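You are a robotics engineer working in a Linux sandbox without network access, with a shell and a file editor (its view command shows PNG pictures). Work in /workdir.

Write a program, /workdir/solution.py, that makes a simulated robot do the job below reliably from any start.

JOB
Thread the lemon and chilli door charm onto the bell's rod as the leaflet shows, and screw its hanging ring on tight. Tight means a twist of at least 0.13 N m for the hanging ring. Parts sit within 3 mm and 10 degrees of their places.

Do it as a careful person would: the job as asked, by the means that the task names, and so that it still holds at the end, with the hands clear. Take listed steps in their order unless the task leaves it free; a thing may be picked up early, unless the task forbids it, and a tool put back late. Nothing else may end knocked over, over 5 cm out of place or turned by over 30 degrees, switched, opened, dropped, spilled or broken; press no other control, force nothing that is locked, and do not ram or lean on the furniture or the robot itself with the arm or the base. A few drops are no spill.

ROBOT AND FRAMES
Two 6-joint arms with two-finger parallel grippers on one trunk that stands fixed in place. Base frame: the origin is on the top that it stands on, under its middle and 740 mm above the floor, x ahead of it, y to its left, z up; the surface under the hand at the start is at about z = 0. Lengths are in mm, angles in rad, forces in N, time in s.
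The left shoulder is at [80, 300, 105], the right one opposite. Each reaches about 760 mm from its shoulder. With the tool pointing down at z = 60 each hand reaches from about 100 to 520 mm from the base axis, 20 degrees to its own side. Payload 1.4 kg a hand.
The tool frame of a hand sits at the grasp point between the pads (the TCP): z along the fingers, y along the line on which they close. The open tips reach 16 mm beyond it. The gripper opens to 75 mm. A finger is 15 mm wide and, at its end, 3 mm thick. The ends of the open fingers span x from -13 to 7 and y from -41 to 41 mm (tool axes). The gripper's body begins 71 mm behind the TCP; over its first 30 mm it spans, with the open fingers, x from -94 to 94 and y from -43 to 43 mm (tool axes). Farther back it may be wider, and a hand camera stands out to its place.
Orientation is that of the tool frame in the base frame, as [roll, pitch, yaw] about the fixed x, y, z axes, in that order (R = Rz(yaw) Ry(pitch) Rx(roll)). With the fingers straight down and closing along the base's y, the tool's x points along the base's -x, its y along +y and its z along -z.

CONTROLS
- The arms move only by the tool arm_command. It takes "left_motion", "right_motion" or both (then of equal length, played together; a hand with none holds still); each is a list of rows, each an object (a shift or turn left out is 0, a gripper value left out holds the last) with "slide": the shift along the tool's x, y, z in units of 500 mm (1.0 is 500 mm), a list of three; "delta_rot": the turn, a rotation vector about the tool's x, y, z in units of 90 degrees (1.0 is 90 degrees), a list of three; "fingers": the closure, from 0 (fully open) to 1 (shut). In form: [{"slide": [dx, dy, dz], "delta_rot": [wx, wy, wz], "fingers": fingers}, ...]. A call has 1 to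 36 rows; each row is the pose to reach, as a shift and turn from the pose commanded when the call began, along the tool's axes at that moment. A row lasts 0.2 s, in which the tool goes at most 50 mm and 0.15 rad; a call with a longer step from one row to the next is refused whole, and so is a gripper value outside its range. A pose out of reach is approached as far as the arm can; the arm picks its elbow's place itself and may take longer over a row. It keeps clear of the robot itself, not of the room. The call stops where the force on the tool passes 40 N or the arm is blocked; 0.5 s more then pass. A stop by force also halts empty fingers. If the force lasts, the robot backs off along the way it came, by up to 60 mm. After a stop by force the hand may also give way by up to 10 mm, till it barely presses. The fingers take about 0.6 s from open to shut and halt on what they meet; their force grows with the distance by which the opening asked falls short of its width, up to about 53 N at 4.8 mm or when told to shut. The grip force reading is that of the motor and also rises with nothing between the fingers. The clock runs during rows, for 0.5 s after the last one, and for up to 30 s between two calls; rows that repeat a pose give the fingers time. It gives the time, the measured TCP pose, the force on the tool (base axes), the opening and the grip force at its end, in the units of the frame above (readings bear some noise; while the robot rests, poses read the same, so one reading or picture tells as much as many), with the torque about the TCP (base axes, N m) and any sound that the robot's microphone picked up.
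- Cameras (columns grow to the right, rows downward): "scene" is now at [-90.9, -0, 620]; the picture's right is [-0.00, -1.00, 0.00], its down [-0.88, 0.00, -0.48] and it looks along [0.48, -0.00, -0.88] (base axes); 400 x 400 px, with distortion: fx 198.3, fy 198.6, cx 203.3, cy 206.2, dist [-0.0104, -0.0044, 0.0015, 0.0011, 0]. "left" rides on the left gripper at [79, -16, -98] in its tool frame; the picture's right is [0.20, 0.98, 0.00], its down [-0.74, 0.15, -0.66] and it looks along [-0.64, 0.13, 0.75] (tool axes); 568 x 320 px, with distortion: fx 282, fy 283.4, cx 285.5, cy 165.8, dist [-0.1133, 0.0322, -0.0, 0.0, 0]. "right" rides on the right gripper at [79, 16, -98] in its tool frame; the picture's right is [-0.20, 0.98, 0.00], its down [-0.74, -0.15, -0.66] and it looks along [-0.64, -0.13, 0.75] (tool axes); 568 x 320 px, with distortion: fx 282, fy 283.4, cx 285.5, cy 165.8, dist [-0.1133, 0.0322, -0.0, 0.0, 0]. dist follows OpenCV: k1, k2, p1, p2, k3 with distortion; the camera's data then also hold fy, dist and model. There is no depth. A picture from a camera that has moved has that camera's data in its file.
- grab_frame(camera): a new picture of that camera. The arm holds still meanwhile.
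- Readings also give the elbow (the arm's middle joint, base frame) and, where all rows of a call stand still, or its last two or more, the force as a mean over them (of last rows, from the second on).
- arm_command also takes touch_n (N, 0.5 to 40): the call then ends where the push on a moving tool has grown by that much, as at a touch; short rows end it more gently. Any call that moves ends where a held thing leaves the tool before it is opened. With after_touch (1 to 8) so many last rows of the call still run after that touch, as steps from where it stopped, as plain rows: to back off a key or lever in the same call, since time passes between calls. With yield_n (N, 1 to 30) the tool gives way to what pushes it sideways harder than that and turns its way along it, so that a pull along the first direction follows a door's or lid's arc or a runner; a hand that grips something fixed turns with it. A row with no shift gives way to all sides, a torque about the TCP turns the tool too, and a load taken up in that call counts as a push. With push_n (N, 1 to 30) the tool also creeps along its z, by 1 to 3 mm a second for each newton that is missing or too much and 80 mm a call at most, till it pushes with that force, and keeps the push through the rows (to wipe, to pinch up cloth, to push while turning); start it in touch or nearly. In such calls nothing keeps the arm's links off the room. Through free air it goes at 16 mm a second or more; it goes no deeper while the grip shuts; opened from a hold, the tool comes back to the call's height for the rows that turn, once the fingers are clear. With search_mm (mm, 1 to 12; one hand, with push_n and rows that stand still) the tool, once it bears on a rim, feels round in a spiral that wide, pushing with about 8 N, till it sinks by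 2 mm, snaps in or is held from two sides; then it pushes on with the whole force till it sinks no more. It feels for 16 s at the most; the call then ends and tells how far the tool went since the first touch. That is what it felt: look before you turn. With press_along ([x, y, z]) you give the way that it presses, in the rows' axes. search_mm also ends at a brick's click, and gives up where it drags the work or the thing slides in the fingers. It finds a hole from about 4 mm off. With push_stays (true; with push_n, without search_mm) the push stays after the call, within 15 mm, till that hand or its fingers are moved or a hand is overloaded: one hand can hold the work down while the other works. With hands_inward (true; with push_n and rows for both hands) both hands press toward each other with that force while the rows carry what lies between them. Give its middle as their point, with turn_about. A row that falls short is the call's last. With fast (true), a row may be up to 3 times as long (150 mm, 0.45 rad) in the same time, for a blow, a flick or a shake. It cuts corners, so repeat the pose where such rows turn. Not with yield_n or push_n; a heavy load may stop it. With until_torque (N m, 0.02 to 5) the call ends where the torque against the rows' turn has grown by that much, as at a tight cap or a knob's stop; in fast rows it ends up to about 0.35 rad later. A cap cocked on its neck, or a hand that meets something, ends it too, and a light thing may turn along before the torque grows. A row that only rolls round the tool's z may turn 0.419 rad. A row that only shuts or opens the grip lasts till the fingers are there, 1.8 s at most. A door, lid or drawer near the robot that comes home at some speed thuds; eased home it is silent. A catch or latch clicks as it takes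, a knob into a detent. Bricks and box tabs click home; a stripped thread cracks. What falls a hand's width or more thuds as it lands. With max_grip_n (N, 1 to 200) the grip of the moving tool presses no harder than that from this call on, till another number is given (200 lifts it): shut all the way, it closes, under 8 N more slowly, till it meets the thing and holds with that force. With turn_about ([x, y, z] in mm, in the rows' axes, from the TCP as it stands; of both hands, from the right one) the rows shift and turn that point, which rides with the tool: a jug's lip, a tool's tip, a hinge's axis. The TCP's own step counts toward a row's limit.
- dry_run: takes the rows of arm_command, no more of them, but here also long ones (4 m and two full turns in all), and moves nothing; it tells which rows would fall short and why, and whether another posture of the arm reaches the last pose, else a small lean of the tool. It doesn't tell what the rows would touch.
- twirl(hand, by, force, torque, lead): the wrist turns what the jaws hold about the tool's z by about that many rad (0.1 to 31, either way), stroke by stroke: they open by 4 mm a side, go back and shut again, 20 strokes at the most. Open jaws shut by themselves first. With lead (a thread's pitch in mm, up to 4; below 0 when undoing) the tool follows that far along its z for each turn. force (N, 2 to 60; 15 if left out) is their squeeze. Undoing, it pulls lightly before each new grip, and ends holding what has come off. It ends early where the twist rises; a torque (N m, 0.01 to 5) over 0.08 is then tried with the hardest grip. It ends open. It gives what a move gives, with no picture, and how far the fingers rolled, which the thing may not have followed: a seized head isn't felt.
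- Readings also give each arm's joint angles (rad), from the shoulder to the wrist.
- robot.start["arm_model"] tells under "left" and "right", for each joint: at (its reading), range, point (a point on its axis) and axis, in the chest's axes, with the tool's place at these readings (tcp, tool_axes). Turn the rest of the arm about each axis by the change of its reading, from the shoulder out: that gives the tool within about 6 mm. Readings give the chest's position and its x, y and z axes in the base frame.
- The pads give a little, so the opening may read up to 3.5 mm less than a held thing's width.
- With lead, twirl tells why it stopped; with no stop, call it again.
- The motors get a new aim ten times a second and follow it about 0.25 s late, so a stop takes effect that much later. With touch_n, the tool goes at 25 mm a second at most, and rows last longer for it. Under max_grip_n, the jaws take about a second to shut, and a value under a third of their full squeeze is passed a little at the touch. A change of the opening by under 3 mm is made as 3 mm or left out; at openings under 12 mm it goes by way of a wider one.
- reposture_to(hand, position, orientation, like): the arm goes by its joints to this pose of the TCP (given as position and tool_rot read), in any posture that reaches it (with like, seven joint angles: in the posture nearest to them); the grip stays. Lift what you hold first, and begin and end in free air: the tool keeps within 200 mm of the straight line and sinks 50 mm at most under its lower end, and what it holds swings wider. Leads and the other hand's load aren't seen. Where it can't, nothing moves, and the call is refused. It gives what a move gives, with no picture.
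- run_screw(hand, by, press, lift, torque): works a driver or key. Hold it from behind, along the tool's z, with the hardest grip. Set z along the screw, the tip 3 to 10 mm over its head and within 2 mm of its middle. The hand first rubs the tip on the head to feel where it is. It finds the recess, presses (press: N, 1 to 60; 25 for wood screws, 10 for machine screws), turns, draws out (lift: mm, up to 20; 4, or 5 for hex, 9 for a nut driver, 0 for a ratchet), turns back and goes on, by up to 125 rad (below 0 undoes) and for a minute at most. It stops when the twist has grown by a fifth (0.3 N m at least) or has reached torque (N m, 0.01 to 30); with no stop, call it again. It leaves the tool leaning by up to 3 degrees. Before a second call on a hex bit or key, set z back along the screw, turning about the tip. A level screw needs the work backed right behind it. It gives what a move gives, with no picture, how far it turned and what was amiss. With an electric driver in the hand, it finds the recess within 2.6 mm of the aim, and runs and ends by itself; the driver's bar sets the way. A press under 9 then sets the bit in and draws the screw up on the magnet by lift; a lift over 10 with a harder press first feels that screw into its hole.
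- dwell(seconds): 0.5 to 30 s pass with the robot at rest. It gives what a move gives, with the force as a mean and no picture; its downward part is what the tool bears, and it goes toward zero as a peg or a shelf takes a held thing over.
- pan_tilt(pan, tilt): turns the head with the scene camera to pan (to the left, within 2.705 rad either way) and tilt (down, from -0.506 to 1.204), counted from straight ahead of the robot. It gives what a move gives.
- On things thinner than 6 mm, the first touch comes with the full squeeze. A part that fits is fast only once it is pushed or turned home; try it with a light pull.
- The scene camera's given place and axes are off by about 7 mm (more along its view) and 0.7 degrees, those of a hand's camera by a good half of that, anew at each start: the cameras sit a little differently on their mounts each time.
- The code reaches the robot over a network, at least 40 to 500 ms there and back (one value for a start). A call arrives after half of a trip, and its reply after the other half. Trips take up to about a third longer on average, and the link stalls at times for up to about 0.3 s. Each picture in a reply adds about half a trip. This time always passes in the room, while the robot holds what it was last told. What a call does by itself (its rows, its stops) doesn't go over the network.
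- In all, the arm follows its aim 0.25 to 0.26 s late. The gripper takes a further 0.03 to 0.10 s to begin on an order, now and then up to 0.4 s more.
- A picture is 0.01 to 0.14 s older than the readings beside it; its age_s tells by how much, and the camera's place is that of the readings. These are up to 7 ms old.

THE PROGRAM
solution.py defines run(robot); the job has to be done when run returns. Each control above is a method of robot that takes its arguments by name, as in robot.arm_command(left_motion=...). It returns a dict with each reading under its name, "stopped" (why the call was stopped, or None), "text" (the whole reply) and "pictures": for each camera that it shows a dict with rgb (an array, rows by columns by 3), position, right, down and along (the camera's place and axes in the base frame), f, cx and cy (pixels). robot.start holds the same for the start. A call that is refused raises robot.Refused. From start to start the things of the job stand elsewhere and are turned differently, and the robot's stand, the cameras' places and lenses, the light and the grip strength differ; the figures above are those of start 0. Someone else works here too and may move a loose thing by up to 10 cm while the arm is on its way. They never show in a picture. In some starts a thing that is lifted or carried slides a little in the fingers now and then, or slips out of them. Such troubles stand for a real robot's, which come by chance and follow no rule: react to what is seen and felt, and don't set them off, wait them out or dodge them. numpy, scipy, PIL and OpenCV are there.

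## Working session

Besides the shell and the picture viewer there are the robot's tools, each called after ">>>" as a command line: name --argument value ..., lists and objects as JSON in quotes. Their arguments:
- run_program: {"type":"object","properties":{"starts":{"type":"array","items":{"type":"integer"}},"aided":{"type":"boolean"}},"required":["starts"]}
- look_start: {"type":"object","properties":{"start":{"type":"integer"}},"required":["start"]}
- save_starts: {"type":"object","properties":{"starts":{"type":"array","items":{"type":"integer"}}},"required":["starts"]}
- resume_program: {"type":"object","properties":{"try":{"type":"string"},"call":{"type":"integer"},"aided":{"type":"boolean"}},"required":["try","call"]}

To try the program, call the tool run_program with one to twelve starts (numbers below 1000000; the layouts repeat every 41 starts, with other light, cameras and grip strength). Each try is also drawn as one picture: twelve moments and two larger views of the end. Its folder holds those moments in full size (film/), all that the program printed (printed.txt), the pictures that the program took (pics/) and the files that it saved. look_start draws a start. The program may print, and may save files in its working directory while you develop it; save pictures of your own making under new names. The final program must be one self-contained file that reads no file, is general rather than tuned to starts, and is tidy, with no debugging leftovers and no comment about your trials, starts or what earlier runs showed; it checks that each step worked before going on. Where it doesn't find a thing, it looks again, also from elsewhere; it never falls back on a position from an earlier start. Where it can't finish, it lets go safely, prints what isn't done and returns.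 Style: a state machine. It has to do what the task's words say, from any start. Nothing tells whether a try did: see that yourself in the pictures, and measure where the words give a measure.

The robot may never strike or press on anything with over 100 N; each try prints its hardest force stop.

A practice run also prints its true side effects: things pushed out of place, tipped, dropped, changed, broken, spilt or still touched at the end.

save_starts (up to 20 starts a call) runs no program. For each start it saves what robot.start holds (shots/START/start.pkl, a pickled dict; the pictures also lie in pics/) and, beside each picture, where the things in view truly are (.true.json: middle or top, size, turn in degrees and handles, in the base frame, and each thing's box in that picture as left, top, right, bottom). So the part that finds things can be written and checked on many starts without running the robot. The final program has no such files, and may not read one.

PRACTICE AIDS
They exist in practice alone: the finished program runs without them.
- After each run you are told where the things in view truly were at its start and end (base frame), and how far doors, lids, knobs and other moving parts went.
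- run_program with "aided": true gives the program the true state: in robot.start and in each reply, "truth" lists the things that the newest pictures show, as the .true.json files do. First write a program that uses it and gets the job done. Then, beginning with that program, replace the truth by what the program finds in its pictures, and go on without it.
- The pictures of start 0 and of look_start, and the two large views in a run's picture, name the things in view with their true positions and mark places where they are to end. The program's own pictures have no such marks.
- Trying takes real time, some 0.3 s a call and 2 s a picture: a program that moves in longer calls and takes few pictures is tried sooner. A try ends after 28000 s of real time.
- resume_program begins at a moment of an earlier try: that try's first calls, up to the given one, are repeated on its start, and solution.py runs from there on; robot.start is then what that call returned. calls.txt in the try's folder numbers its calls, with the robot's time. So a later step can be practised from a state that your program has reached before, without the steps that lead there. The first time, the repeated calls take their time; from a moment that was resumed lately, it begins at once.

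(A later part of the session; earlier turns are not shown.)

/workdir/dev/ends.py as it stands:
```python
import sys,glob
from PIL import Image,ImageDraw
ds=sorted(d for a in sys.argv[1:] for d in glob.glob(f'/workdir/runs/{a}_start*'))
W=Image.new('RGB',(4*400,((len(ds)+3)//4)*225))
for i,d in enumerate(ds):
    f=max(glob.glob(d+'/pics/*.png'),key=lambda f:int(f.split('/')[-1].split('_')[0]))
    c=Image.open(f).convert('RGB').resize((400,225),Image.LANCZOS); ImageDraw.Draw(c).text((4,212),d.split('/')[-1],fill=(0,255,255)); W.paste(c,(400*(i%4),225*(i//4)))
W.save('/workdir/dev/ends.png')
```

>>> run_program --starts '[648,649,650,651,652,653,654,655,656,657,658,659]'

```text
start 648: the program ran to its end; ended at 1554 s after 676 calls; force stops 0; side effects: none; picture: runs/074_start648/film.png
truly, at the start (base frame, mm): coal bead middle [231.0, 184.0, 18.0], turned -44.0 degrees; resin lemon middle [288.0, 288.0, 35.0], turned 100.0 degrees; resin chilli middle [242.0, -158.0, 11.0], turned -84.0 degrees; resin chilli middle [371.0, -159.0, 11.0], turned -95.0 degrees; resin chilli middle [281.0, -161.0, 11.0], turned 86.0 degrees; resin chilli middle [328.0, -159.0, 11.0], turned -86.0 degrees; resin chilli middle [410.0, -161.0, 11.0], turned 94.0 degrees; hanging ring middle [308.0, 183.0, 16.0], turned -143.0 degrees; lemon board middle [295.0, 252.0, 12.0], turned -83.0 degrees; chilli tray middle [326.0, -160.0, 6.0], turned -90.0 degrees; charm leaflet middle [564.0, 85.0, 133.0], turned -89.0 degrees; bell rod middle [286.0, 40.0, 114.0], turned -90.0 degrees; threading block middle [286.0, 40.0, 14.0], turned -90.0 degrees
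truly, at the end (base frame, mm): coal bead middle [287.0, 40.0, 68.0], turned -93.0 degrees; resin lemon middle [287.0, 40.0, 101.0], turned -2.0 degrees; resin chilli middle [289.0, 36.0, 133.0], turned -89.0 degrees; resin chilli middle [285.0, 44.0, 175.0], turned 97.0 degrees; resin chilli middle [288.0, 36.0, 189.0], turned -99.0 degrees; resin chilli middle [286.0, 44.0, 147.0], turned 79.0 degrees; resin chilli middle [290.0, 37.0, 161.0], turned -75.0 degrees; hanging ring middle [287.0, 41.0, 217.0], turned -50.0 degrees; lemon board middle [295.0, 252.0, 12.0], turned -83.0 degrees; chilli tray middle [327.0, -160.0, 6.0], turned -90.0 degrees
PICK: the fingers did not close on the coal bead
The charm is threaded and its ring is tight.

start 649: the program ran to its end; ended at 2048 s after 892 calls; force stops 0; side effects: none; picture: runs/074_start649/film.png
truly, at the start (base frame, mm): coal bead middle [286.0, 182.0, 18.0], turned 107.0 degrees; resin lemon middle [295.0, 259.0, 35.0], turned 126.0 degrees; resin chilli middle [194.0, -242.0, 7.0], turned 107.0 degrees; resin chilli middle [371.0, -159.0, 11.0], turned -95.0 degrees; resin chilli middle [281.0, -161.0, 11.0], turned 86.0 degrees; resin chilli middle [328.0, -159.0, 11.0], turned -86.0 degrees; resin chilli middle [410.0, -161.0, 11.0], turned 94.0 degrees; hanging ring middle [242.0, 187.0, 16.0], turned -19.0 degrees; lemon board middle [296.0, 240.0, 12.0], turned -90.0 degrees; chilli tray middle [326.0, -160.0, 6.0], turned -90.0 degrees; charm leaflet middle [591.0, 134.0, 133.0], turned -86.0 degrees; bell rod middle [286.0, 40.0, 114.0], turned -90.0 degrees; threading block middle [286.0, 40.0, 14.0], turned -90.0 degrees
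truly, at the end (base frame, mm): coal bead middle [287.0, 40.0, 68.0], turned 158.0 degrees; resin lemon middle [287.0, 41.0, 101.0], turned 6.0 degrees; resin chilli middle [288.0, 36.0, 189.0], turned -100.0 degrees; resin chilli middle [286.0, 45.0, 147.0], turned 79.0 degrees; resin chilli middle [289.0, 37.0, 161.0], turned -77.0 degrees; resin chilli middle [285.0, 44.0, 175.0], turned 94.0 degrees; resin chilli middle [288.0, 37.0, 133.0], turned -91.0 degrees; hanging ring middle [287.0, 40.0, 217.0], turned -88.0 degrees; lemon board middle [296.0, 240.0, 12.0], turned -90.0 degrees; chilli tray middle [326.0, -160.0, 6.0], turned -90.0 degrees
FIND: the green chilli could not be measured
The charm is threaded and its ring is tight.

start 650: the program ran to its end; ended at 1342 s after 650 calls; force stops 0; side effects: none; picture: runs/074_start650/film.png
truly, at the start (base frame, mm): coal bead middle [323.0, 131.0, 18.0], turned -1.0 degrees; resin lemon middle [285.0, 215.0, 35.0], turned -86.0 degrees; resin chilli middle [120.0, -203.0, 7.0], turned -72.0 degrees; resin chilli middle [321.0, -209.0, 11.0], turned -95.0 degrees; resin chilli middle [181.0, -244.0, 11.0], turned -82.0 degrees; resin chilli middle [278.0, -209.0, 11.0], turned -86.0 degrees; resin chilli middle [360.0, -211.0, 11.0], turned 94.0 degrees; hanging ring middle [212.0, 245.0, 16.0], turned -44.0 degrees; chilli tray middle [276.0, -210.0, 6.0], turned -90.0 degrees; lemon board middle [253.0, 172.0, 12.0], turned -86.0 degrees; charm leaflet middle [543.0, 70.0, 133.0], turned -92.0 degrees; bell rod middle [236.0, -10.0, 114.0], turned -90.0 degrees; threading block middle [236.0, -10.0, 14.0], turned -90.0 degrees
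truly, at the end (base frame, mm): resin lemon middle [237.0, -9.0, 101.0], turned -68.0 degrees; resin chilli middle [239.0, -13.0, 189.0], turned -99.0 degrees; resin chilli middle [235.0, -6.0, 175.0], turned 95.0 degrees; resin chilli middle [240.0, -13.0, 161.0], turned -79.0 degrees; resin chilli middle [236.0, -5.0, 147.0], turned 78.0 degrees; resin chilli middle [239.0, -13.0, 133.0], turned -91.0 degrees; hanging ring middle [237.0, -9.0, 217.0], turned -98.0 degrees; chilli tray middle [276.0, -210.0, 6.0], turned -90.0 degrees; lemon board middle [253.0, 173.0, 12.0], turned -86.0 degrees
The charm is threaded and its ring is tight.

start 651: the program ran to its end; ended at 1773 s after 757 calls; force stops 0; side effects: none; picture: runs/074_start651/film.png
truly, at the start (base frame, mm): coal bead middle [203.0, 218.0, 18.0], turned 117.0 degrees; resin lemon middle [308.0, 222.0, 35.0], turned 49.0 degrees; resin chilli middle [122.0, -172.0, 7.0], turned -78.0 degrees; resin chilli middle [321.0, -159.0, 11.0], turned -95.0 degrees; resin chilli middle [231.0, -161.0, 11.0], turned 86.0 degrees; resin chilli middle [278.0, -159.0, 11.0], turned -86.0 degrees; resin chilli middle [360.0, -161.0, 11.0], turned 94.0 degrees; hanging ring middle [325.0, 333.0, 9.0], turned 11.0 degrees; lemon board middle [240.0, 250.0, 12.0], turned -92.0 degrees; chilli tray middle [276.0, -160.0, 6.0], turned -90.0 degrees; charm leaflet middle [529.0, -25.0, 133.0], turned -91.0 degrees; bell rod middle [236.0, 40.0, 114.0], turned -90.0 degrees; threading block middle [236.0, 40.0, 14.0], turned -90.0 degrees
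truly, at the end (base frame, mm): coal bead middle [237.0, 41.0, 68.0], turned 171.0 degrees; resin lemon middle [237.0, 41.0, 101.0], turned 75.0 degrees; resin chilli middle [239.0, 37.0, 133.0], turned -89.0 degrees; resin chilli middle [236.0, 44.0, 147.0], turned 78.0 degrees; resin chilli middle [240.0, 37.0, 161.0], turned -76.0 degrees; resin chilli middle [235.0, 44.0, 175.0], turned 95.0 degrees; resin chilli middle [239.0, 37.0, 189.0], turned -99.0 degrees; hanging ring middle [237.0, 40.0, 217.0], turned -112.0 degrees; lemon board middle [240.0, 250.0, 12.0], turned -91.0 degrees; chilli tray middle [277.0, -160.0, 6.0], turned -90.0 degrees
PICK: the left arm was stopped: stopped in row 8 (left hand): the held thing left the tool; the commanded pose is now the measured one
FIND: the lemon could not be measured
PICK: the right arm was stopped: stopped in row 9 (right hand): the held thing left the tool; the commanded pose is now the measured one
PICK: the left arm was stopped: stopped in row 9 (left hand): the held thing left the tool; the commanded pose is now the measured one
The charm is threaded and its ring is tight.

start 652: the program ran to its end; ended at 1298 s after 634 calls; force stops 0; side effects: none; picture: runs/074_start652/film.png
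truly, at the start (base frame, mm): coal bead middle [387.0, 91.0, 10.0], turned 177.0 degrees; resin lemon middle [299.0, 128.0, 35.0], turned -94.0 degrees; resin chilli middle [165.0, -212.0, 7.0], turned 103.0 degrees; resin chilli middle [371.0, -209.0, 11.0], turned -95.0 degrees; resin chilli middle [246.0, -228.0, 11.0], turned -73.0 degrees; resin chilli middle [328.0, -209.0, 11.0], turned -86.0 degrees; resin chilli middle [410.0, -211.0, 11.0], turned 94.0 degrees; hanging ring middle [309.0, 267.0, 16.0], turned -4.0 degrees; chilli tray middle [326.0, -210.0, 6.0], turned -90.0 degrees; lemon board middle [305.0, 193.0, 12.0], turned -74.0 degrees; charm leaflet middle [591.0, -49.0, 133.0], turned -94.0 degrees; bell rod middle [286.0, -10.0, 114.0], turned -90.0 degrees; threading block middle [286.0, -10.0, 14.0], turned -90.0 degrees
truly, at the end (base frame, mm): coal bead middle [288.0, -10.0, 68.0], turned -127.0 degrees; resin lemon middle [287.0, -10.0, 101.0], turned -57.0 degrees; resin chilli middle [288.0, -14.0, 189.0], turned -99.0 degrees; resin chilli middle [285.0, -7.0, 175.0], turned 97.0 degrees; resin chilli middle [289.0, -14.0, 133.0], turned -89.0 degrees; resin chilli middle [286.0, -6.0, 147.0], turned 80.0 degrees; resin chilli middle [290.0, -13.0, 161.0], turned -75.0 degrees; hanging ring middle [287.0, -10.0, 217.0], turned -96.0 degrees; chilli tray middle [326.0, -210.0, 6.0], turned -90.0 degrees; lemon board middle [305.0, 193.0, 12.0], turned -74.0 degrees
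The charm is threaded and its ring is tight.

start 653: the program ran to its end; ended at 1350 s after 633 calls; force stops 0; side effects: none; picture: runs/074_start653/film.png
truly, at the start (base frame, mm): coal bead middle [377.0, 185.0, 11.0], turned -45.0 degrees; resin lemon middle [281.0, 197.0, 35.0], turned 111.0 degrees; resin chilli middle [242.0, -158.0, 11.0], turned -84.0 degrees; resin chilli middle [371.0, -159.0, 11.0], turned -95.0 degrees; resin chilli middle [281.0, -161.0, 11.0], turned 86.0 degrees; resin chilli middle [328.0, -159.0, 11.0], turned -86.0 degrees; resin chilli middle [410.0, -161.0, 11.0], turned 94.0 degrees; hanging ring middle [221.0, 175.0, 16.0], turned 138.0 degrees; lemon board middle [276.0, 252.0, 12.0], turned -80.0 degrees; chilli tray middle [326.0, -160.0, 6.0], turned -90.0 degrees; bell rod middle [286.0, 40.0, 114.0], turned -90.0 degrees; threading block middle [286.0, 40.0, 14.0], turned -90.0 degrees; charm leaflet middle [610.0, -46.0, 133.0], turned -89.0 degrees
truly, at the end (base frame, mm): resin lemon middle [287.0, 39.0, 101.0], turned 53.0 degrees; resin chilli middle [290.0, 36.0, 161.0], turned -77.0 degrees; resin chilli middle [285.0, 43.0, 175.0], turned 94.0 degrees; resin chilli middle [289.0, 36.0, 133.0], turned -92.0 degrees; resin chilli middle [286.0, 44.0, 147.0], turned 78.0 degrees; resin chilli middle [288.0, 35.0, 189.0], turned -99.0 degrees; hanging ring middle [287.0, 39.0, 217.0], turned -93.0 degrees; lemon board middle [276.0, 252.0, 12.0], turned -80.0 degrees; chilli tray middle [326.0, -160.0, 6.0], turned -90.0 degrees
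The charm is threaded and its ring is tight.

start 654: the program ran to its end; ended at 1663 s after 661 calls; force stops 0; side effects: none; picture: runs/074_start654/film.png
truly, at the start (base frame, mm): coal bead middle [216.0, 120.0, 10.0], turned -32.0 degrees; resin lemon middle [348.0, 190.0, 35.0], turned 48.0 degrees; resin chilli middle [242.0, -208.0, 11.0], turned -84.0 degrees; resin chilli middle [371.0, -209.0, 11.0], turned -95.0 degrees; resin chilli middle [281.0, -211.0, 11.0], turned 86.0 degrees; resin chilli middle [328.0, -209.0, 11.0], turned -86.0 degrees; resin chilli middle [410.0, -211.0, 11.0], turned 94.0 degrees; hanging ring middle [212.0, 186.0, 9.0], turned 170.0 degrees; chilli tray middle [326.0, -210.0, 6.0], turned -90.0 degrees; lemon board middle [297.0, 218.0, 12.0], turned -86.0 degrees; charm leaflet middle [580.0, -46.0, 133.0], turned -92.0 degrees; bell rod middle [286.0, -10.0, 114.0], turned -90.0 degrees; threading block middle [286.0, -10.0, 14.0], turned -90.0 degrees
truly, at the end (base frame, mm): coal bead middle [288.0, -10.0, 68.0], turned 67.0 degrees; resin lemon middle [287.0, -10.0, 101.0], turned 27.0 degrees; resin chilli middle [290.0, -13.0, 161.0], turned -75.0 degrees; resin chilli middle [285.0, -7.0, 175.0], turned 96.0 degrees; resin chilli middle [289.0, -14.0, 189.0], turned -98.0 degrees; resin chilli middle [286.0, -6.0, 147.0], turned 80.0 degrees; resin chilli middle [289.0, -14.0, 133.0], turned -90.0 degrees; hanging ring middle [287.0, -10.0, 217.0], turned 89.0 degrees; lemon board middle [298.0, 218.0, 12.0], turned -86.0 degrees; chilli tray middle [326.0, -210.0, 6.0], turned -90.0 degrees
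PICK: the fingers did not close on the hanging ring
The charm is threaded and its ring is tight.

start 655: the program ran to its end; ended at 1501 s after 703 calls; force stops 0; side effects: none; picture: runs/074_start655/film.png
truly, at the start (base frame, mm): coal bead middle [223.0, 331.0, 11.0], turned 165.0 degrees; resin lemon middle [168.0, 247.0, 35.0], turned -121.0 degrees; resin chilli middle [192.0, -158.0, 11.0], turned -84.0 degrees; resin chilli middle [321.0, -159.0, 11.0], turned -95.0 degrees; resin chilli middle [231.0, -161.0, 11.0], turned 86.0 degrees; resin chilli middle [278.0, -159.0, 11.0], turned -86.0 degrees; resin chilli middle [360.0, -161.0, 11.0], turned 94.0 degrees; hanging ring middle [332.0, 149.0, 6.0], turned 115.0 degrees; lemon board middle [236.0, 238.0, 12.0], turned -87.0 degrees; chilli tray middle [276.0, -160.0, 6.0], turned -90.0 degrees; charm leaflet middle [516.0, -35.0, 133.0], turned -89.0 degrees; bell rod middle [236.0, 40.0, 114.0], turned -90.0 degrees; threading block middle [236.0, 40.0, 14.0], turned -90.0 degrees
truly, at the end (base frame, mm): coal bead middle [235.0, 40.0, 68.0], turned 7.0 degrees; resin lemon middle [237.0, 41.0, 101.0], turned 40.0 degrees; resin chilli middle [239.0, 38.0, 161.0], turned -78.0 degrees; resin chilli middle [235.0, 45.0, 147.0], turned 77.0 degrees; resin chilli middle [238.0, 37.0, 133.0], turned -93.0 degrees; resin chilli middle [235.0, 44.0, 175.0], turned 94.0 degrees; resin chilli middle [238.0, 36.0, 189.0], turned -100.0 degrees; hanging ring middle [236.0, 41.0, 217.0], turned -20.0 degrees; lemon board middle [236.0, 238.0, 12.0], turned -87.0 degrees; chilli tray middle [279.0, -160.0, 6.0], turned -90.0 degrees
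PICK: the right arm was stopped: stopped in row 5 (right hand): the held thing left the tool; the commanded pose is now the measured one
PICK: the red chilli is not where it lay
The charm is threaded and its ring is tight.

start 656: the program ran to its end; ended at 1431 s after 655 calls; force stops 0; side effects: none; picture: runs/074_start656/film.png
truly, at the start (base frame, mm): coal bead middle [378.0, 241.0, 10.0], turned 75.0 degrees; resin lemon middle [250.0, 259.0, 35.0], turned 50.0 degrees; resin chilli middle [192.0, -208.0, 11.0], turned -84.0 degrees; resin chilli middle [321.0, -209.0, 11.0], turned -95.0 degrees; resin chilli middle [133.0, -206.0, 7.0], turned -76.0 degrees; resin chilli middle [278.0, -209.0, 11.0], turned -86.0 degrees; resin chilli middle [360.0, -211.0, 11.0], turned 94.0 degrees; hanging ring middle [338.0, 200.0, 8.0], turned 179.0 degrees; chilli tray middle [276.0, -210.0, 6.0], turned -90.0 degrees; lemon board middle [246.0, 190.0, 12.0], turned -90.0 degrees; charm leaflet middle [529.0, 34.0, 133.0], turned -86.0 degrees; bell rod middle [236.0, -10.0, 114.0], turned -90.0 degrees; threading block middle [236.0, -10.0, 14.0], turned -90.0 degrees
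truly, at the end (base frame, mm): coal bead middle [236.0, -11.0, 68.0], turned 67.0 degrees; resin lemon middle [237.0, -11.0, 101.0], turned -58.0 degrees; resin chilli middle [238.0, -15.0, 189.0], turned -99.0 degrees; resin chilli middle [235.0, -7.0, 175.0], turned 97.0 degrees; resin chilli middle [240.0, -14.0, 161.0], turned -75.0 degrees; resin chilli middle [236.0, -7.0, 147.0], turned 80.0 degrees; resin chilli middle [239.0, -15.0, 133.0], turned -88.0 degrees; hanging ring middle [237.0, -11.0, 217.0], turned -95.0 degrees; chilli tray middle [277.0, -210.0, 6.0], turned -90.0 degrees; lemon board middle [246.0, 190.0, 12.0], turned -90.0 degrees
The charm is threaded and its ring is tight.

start 657: the program ran to its end; ended at 1405 s after 688 calls; force stops 0; side effects: none; picture: runs/074_start657/film.png
truly, at the start (base frame, mm): coal bead middle [340.0, 339.0, 18.0], turned -5.0 degrees; resin lemon middle [277.0, 304.0, 35.0], turned 74.0 degrees; resin chilli middle [242.0, -108.0, 11.0], turned -84.0 degrees; resin chilli middle [371.0, -109.0, 11.0], turned -95.0 degrees; resin chilli middle [173.0, -214.0, 7.0], turned -61.0 degrees; resin chilli middle [328.0, -109.0, 11.0], turned -86.0 degrees; resin chilli middle [410.0, -111.0, 11.0], turned 94.0 degrees; hanging ring middle [252.0, 211.0, 16.0], turned 88.0 degrees; lemon board middle [273.0, 294.0, 12.0], turned -92.0 degrees; chilli tray middle [326.0, -110.0, 6.0], turned -90.0 degrees; charm leaflet middle [604.0, 154.0, 133.0], turned -88.0 degrees; bell rod middle [286.0, 90.0, 114.0], turned -90.0 degrees; threading block middle [286.0, 90.0, 14.0], turned -90.0 degrees
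truly, at the end (base frame, mm): coal bead middle [287.0, 90.0, 68.0], turned -122.0 degrees; resin lemon middle [287.0, 91.0, 101.0], turned -56.0 degrees; resin chilli middle [290.0, 88.0, 161.0], turned -73.0 degrees; resin chilli middle [285.0, 94.0, 175.0], turned 100.0 degrees; resin chilli middle [288.0, 87.0, 189.0], turned -101.0 degrees; resin chilli middle [286.0, 94.0, 147.0], turned 83.0 degrees; resin chilli middle [289.0, 87.0, 133.0], turned -87.0 degrees; hanging ring middle [287.0, 90.0, 217.0], turned -91.0 degrees; lemon board middle [273.0, 294.0, 12.0], turned -92.0 degrees; chilli tray middle [326.0, -110.0, 6.0], turned -90.0 degrees; bell rod middle [287.0, 90.0, 114.0], turned -87.0 degrees; threading block middle [286.0, 90.0, 14.0], turned -90.0 degrees
The charm is threaded and its ring is tight.

start 658: the program ran to its end; ended at 1672 s after 679 calls; force stops 0; side effects: none; picture: runs/074_start658/film.png
truly, at the start (base frame, mm): coal bead middle [312.0, 365.0, 18.0], turned -23.0 degrees; resin lemon middle [179.0, 467.0, 24.0], turned 15.0 degrees; resin chilli middle [121.0, -115.0, 7.0], turned -128.0 degrees; resin chilli middle [321.0, -109.0, 11.0], turned -95.0 degrees; resin chilli middle [231.0, -111.0, 11.0], turned 86.0 degrees; resin chilli middle [278.0, -109.0, 11.0], turned -86.0 degrees; resin chilli middle [360.0, -111.0, 11.0], turned 94.0 degrees; hanging ring middle [189.0, 207.0, 15.0], turned 62.0 degrees; lemon board middle [246.0, 290.0, 12.0], turned -90.0 degrees; charm leaflet middle [527.0, 126.0, 133.0], turned -92.0 degrees; chilli tray middle [276.0, -110.0, 6.0], turned -90.0 degrees; bell rod middle [236.0, 90.0, 114.0], turned -90.0 degrees; threading block middle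 [236.0, 90.0, 14.0], turned -90.0 degrees
truly, at the end (base frame, mm): resin lemon middle [236.0, 89.0, 101.0], turned -13.0 degrees; resin chilli middle [237.0, 85.0, 189.0], turned -99.0 degrees; resin chilli middle [234.0, 93.0, 175.0], turned 95.0 degrees; resin chilli middle [238.0, 86.0, 133.0], turned -91.0 degrees; resin chilli middle [235.0, 94.0, 147.0], turned 79.0 degrees; resin chilli middle [239.0, 86.0, 161.0], turned -76.0 degrees; hanging ring middle [237.0, 89.0, 217.0], turned -100.0 degrees; lemon board middle [247.0, 293.0, 12.0], turned -91.0 degrees; bell rod middle [237.0, 89.0, 114.0], turned -91.0 degrees; threading block middle [236.0, 90.0, 14.0], turned -90.0 degrees; chilli tray middle [276.0, -110.0, 6.0], turned -90.0 degrees
The charm is threaded and its ring is tight.

start 659: the program ran to its end; ended at 1896 s after 795 calls; force stops 0; side effects: none; picture: runs/074_start659/film.png
truly, at the start (base frame, mm): coal bead middle [32.0, 125.0, 18.0], turned 58.0 degrees; resin lemon middle [158.0, 153.0, 35.0], turned 145.0 degrees; resin chilli middle [306.0, -270.0, 7.0], turned -52.0 degrees; resin chilli middle [445.0, -133.0, 11.0], turned -50.0 degrees; resin chilli middle [384.0, -198.0, 11.0], turned 131.0 degrees; resin chilli middle [415.0, -163.0, 11.0], turned -41.0 degrees; resin chilli middle [475.0, -107.0, 11.0], turned 139.0 degrees; hanging ring middle [122.0, 43.0, 16.0], turned -15.0 degrees; chilli tray middle [414.0, -165.0, 6.0], turned -45.0 degrees; charm leaflet middle [508.0, 118.0, 133.0], turned -40.0 degrees; bell rod middle [245.0, -52.0, 114.0], turned -45.0 degrees; threading block middle [245.0, -52.0, 14.0], turned -45.0 degrees; lemon board middle [110.0, 96.0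, 12.0], turned -45.0 degrees
truly, at the end (base frame, mm): resin lemon middle [244.0, -53.0, 101.0], turned 79.0 degrees; resin chilli middle [248.0, -53.0, 161.0], turned -30.0 degrees; resin chilli middle [240.0, -52.0, 175.0], turned 141.0 degrees; resin chilli middle [248.0, -54.0, 133.0], turned -43.0 degrees; resin chilli middle [241.0, -51.0, 147.0], turned 123.0 degrees; resin chilli middle [248.0, -55.0, 189.0], turned -52.0 degrees; hanging ring middle [244.0, -53.0, 217.0], turned -49.0 degrees; chilli tray middle [414.0, -165.0, 6.0], turned -45.0 degrees
PICK: the coal bead is not where it lay
PICK: the coal bead is not where it lay
PICK: the left arm was stopped: stopped in row 6 (left hand): the held thing left the tool; the commanded pose is now the measured one
FIND: the hanging ring could not be measured
FIND: the hanging ring could not be measured
The charm is threaded and its ring is tight.
```

```bash
cd /workdir && cmp solution.py solution_final17.py && echo same && wc -l solution.py && python dev/ends.py 074 && ls -la dev/ends.png
```

```text
same
2857 solution.py
-rw-r--r-- 1 agent agent 1587743 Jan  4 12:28 dev/ends.png
```

View /workdir/dev/ends.png

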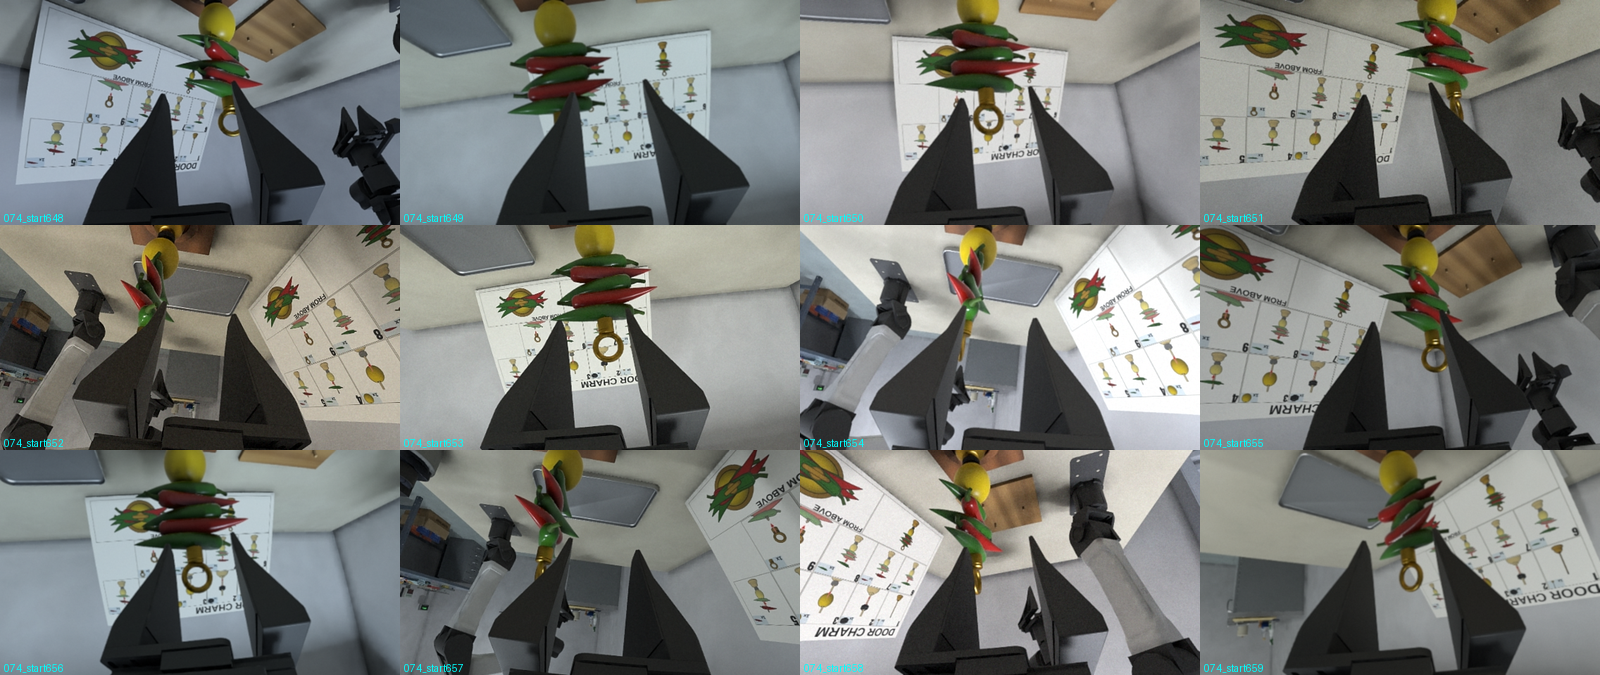

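```bash
cd /workdir && ls src && grep -n "def \|^class " src/*ring* src/*job* 2>/dev/null | head -120; ls -d */ | head -40
```

```text
00_head.py
10_geom.py
20_arm.py
30_shapes.py
40_vision.py
50_room.py
60_rig.py
70_survey.py
75_parts.py
80_plan.py
85_hands.py
88_ring.py
90_job.py
src/88_ring.py:3:class Screwing:
src/88_ring.py:14:    def __init__(self, rig):
src/88_ring.py:22:    def ring(self):
src/88_ring.py:26:    def chilli(self):
src/88_ring.py:29:    def eye(self):
src/88_ring.py:32:    def tools(self, azimuth):
src/88_ring.py:36:    def commands(self, arm, azimuth, push):
src/88_ring.py:39:    def best_stand(self):
src/88_ring.py:55:    def go_to(self, azimuth, shake=0.0):
src/88_ring.py:70:    def stand_off(self, azimuth):
src/88_ring.py:73:    def grip_azimuth(self, way=-1):
src/88_ring.py:78:    def lies_for_tightening(self):
src/88_ring.py:84:    def sight(self):
src/88_ring.py:106:    def gap_below(self):
src/88_ring.py:110:    def sweep(self, azimuth, pushes):
src/88_ring.py:118:    def stroke(self, angle, push=LIGHT_N):
src/90_job.py:3:class State(enum.Enum):
src/90_job.py:26:class Job:
src/90_job.py:34:    def __init__(self, robot):
src/90_job.py:49:    def run(self):
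src/90_job.py:64:    def step(self):
src/90_job.py:67:    def survey(self):
src/90_job.py:81:    def calibrate(self):
src/90_job.py:106:    def find(self):
src/90_job.py:130:    def pick(self):
src/90_job.py:138:    def check_grasp(self):
src/90_job.py:145:    def pass_over(self):
src/90_job.py:154:    def lay_down(self):
src/90_job.py:166:    def line_up(self):
src/90_job.py:174:    def thread(self):
src/90_job.py:180:    def check(self):
src/90_job.py:197:    def turn_wanted(self, step, part):
src/90_job.py:202:    def push_down(self):
src/90_job.py:210:    def straighten(self):
src/90_job.py:224:    def run_down(self):
src/90_job.py:241:    def tighten(self):
src/90_job.py:254:    def square_up(self):
src/90_job.py:265:    def review(self):
src/90_job.py:278:    def recover(self):
src/90_job.py:298:    def note_loss(self, arm):
src/90_job.py:307:    def give_up(self):
src/90_job.py:318:    def clear(self):
src/90_job.py:331:def run(robot):
dev/
pics/
runs/
shots/
src/
src_bak10/
src_bak11/
src_bak12/
src_bak13/
src_bak14/
src_bak15/
src_bak16/
src_bak17/
src_bak6/
src_bak7/
src_bak8/
src_bak9/
start0/
```

```bash
cd /workdir && grep -n -i "twirl\|tight\|eye" solution.py | head -120
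```

```text
1:"""Thread the lemon and chilli door charm onto the bell's rod and screw its ring on tight.
35:X, Y, Z = np.eye(3)
87:def pose(R=np.eye(3), p=(0, 0, 0)):
471:EYE_MIDDLE = 20.8 * Z
472:EYE = np.array([[*(EYE_MIDDLE + 12.1 * rot(Y, a)[:, 2]), 2.8]
501:RING = Kind("hanging ring", [Shape(brass, [lathe((7.45, -6.5), (7.45, 7.2))] + tube(EYE)[1:-1])],
502:            [], np.vstack([[[0, 0, 0, 7.6]], EYE[1:-2:2]]),
503:            np.vstack([[[0, 0, 0, 7.2]], EYE[1:-2:2]]), 6.5,
510:# the part then turns clockwise till the ring is tight: a chilli creeps, the ring runs its thread.
516:TIGHT_NM, TURN_TOLERANCE = 0.13, 10 * DEG
523:        return np.array([np.eye(4), HALF_TURN][:1 + (kind is RING)])
641:        rays, eye = self.rays(pixels), place(self.pose)
642:        return eye + rays * ((eye[2] - z) / np.maximum(-rays[:, 2:], 1e-3))
730:        moves = self.pixels(points[:, None] + 0.01 * np.eye(3)) - self.pixels(points)[:, None]
744:    def __init__(self, shapes, guess, spread, along=np.eye(3)):
865:def sight_gap(eyes, point, balls):
866:    """How far the lines of sight from the eyes to a point keep from the balls."""
868:    along = np.maximum(unit(eyes - point) @ offsets.T, 0)
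1312:def standing(xs, ys, yaws, frame=np.eye(4)):
1385:              for shift in np.vstack([0 * Z, 4 * np.eye(3), -4 * np.eye(3)])]
1422:            out += [s.weight @ step_between(np.eye(4), arm.lens @ s.seen)
1786:            across(EYE_MIDDLE, 90, (35, 150), 29.8, abs(lean) / 25, lean)
1788:            across(EYE_MIDDLE, 90 + off, (35, 115), 5.6 + 24.2 * np.cos(off * DEG), abs(off) / 12)
1793:            across(EYE_MIDDLE - 6.5 * rot(Y, off * DEG)[:, 2], 90, (10, 171), 42.4,
1894:        """The best way down the rod with a grip; the ring's eye had best end as it is drawn."""
2389:    """Turns the threaded ring by its eye, up to a quarter of a turn at a stroke.
2396:    PAD = np.array([0, 0, 7.0])       # deep enough for the eye's rim not to roll off the fingers
2414:    def eye(self):
2415:        return mapped(self.ring.pose, EYE_MIDDLE)
2419:        return pose(R, self.eye() - turned(R, self.PAD))
2422:        return arm.pushing(arm.solve(self.tools(azimuth)), self.eye(), np.multiply.outer(push, -Z))
2428:            middle = heading(self.eye() - arm.point[0]) + aside
2441:        """Bring the open fingers round the ring's eye, from the given side."""
2459:        """From where the fingers meet the eye squarely, for a stroke in the given way (+ or -)."""
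2463:    def lies_for_tightening(self):
2464:        """Whether the next stroke is a long one, with the fingers on the eye's faces."""
2504:        """Grip the eye, press and turn it by an angle or as far as the arm goes.
2518:            twist = (arm.torque + np.cross(place(arm.tool()) - self.eye(), arm.force) / 1000)[2]
2542:    TIGHTEN = enum.auto()
2571:        self.tight = False
2759:                return State.TIGHTEN
2766:    def tighten(self):
2770:                if not screwing.lies_for_tightening():
2774:            if turn < -15 * DEG and twist > 1.3 * TIGHT_NM:
2775:                self.tight = True
2818:        if self.tight:
2840:        self.remarks.append("the charm may be askew" if self.tight else "the ring is not tight")
2852:            print("The charm is threaded and its ring is tight.")
```

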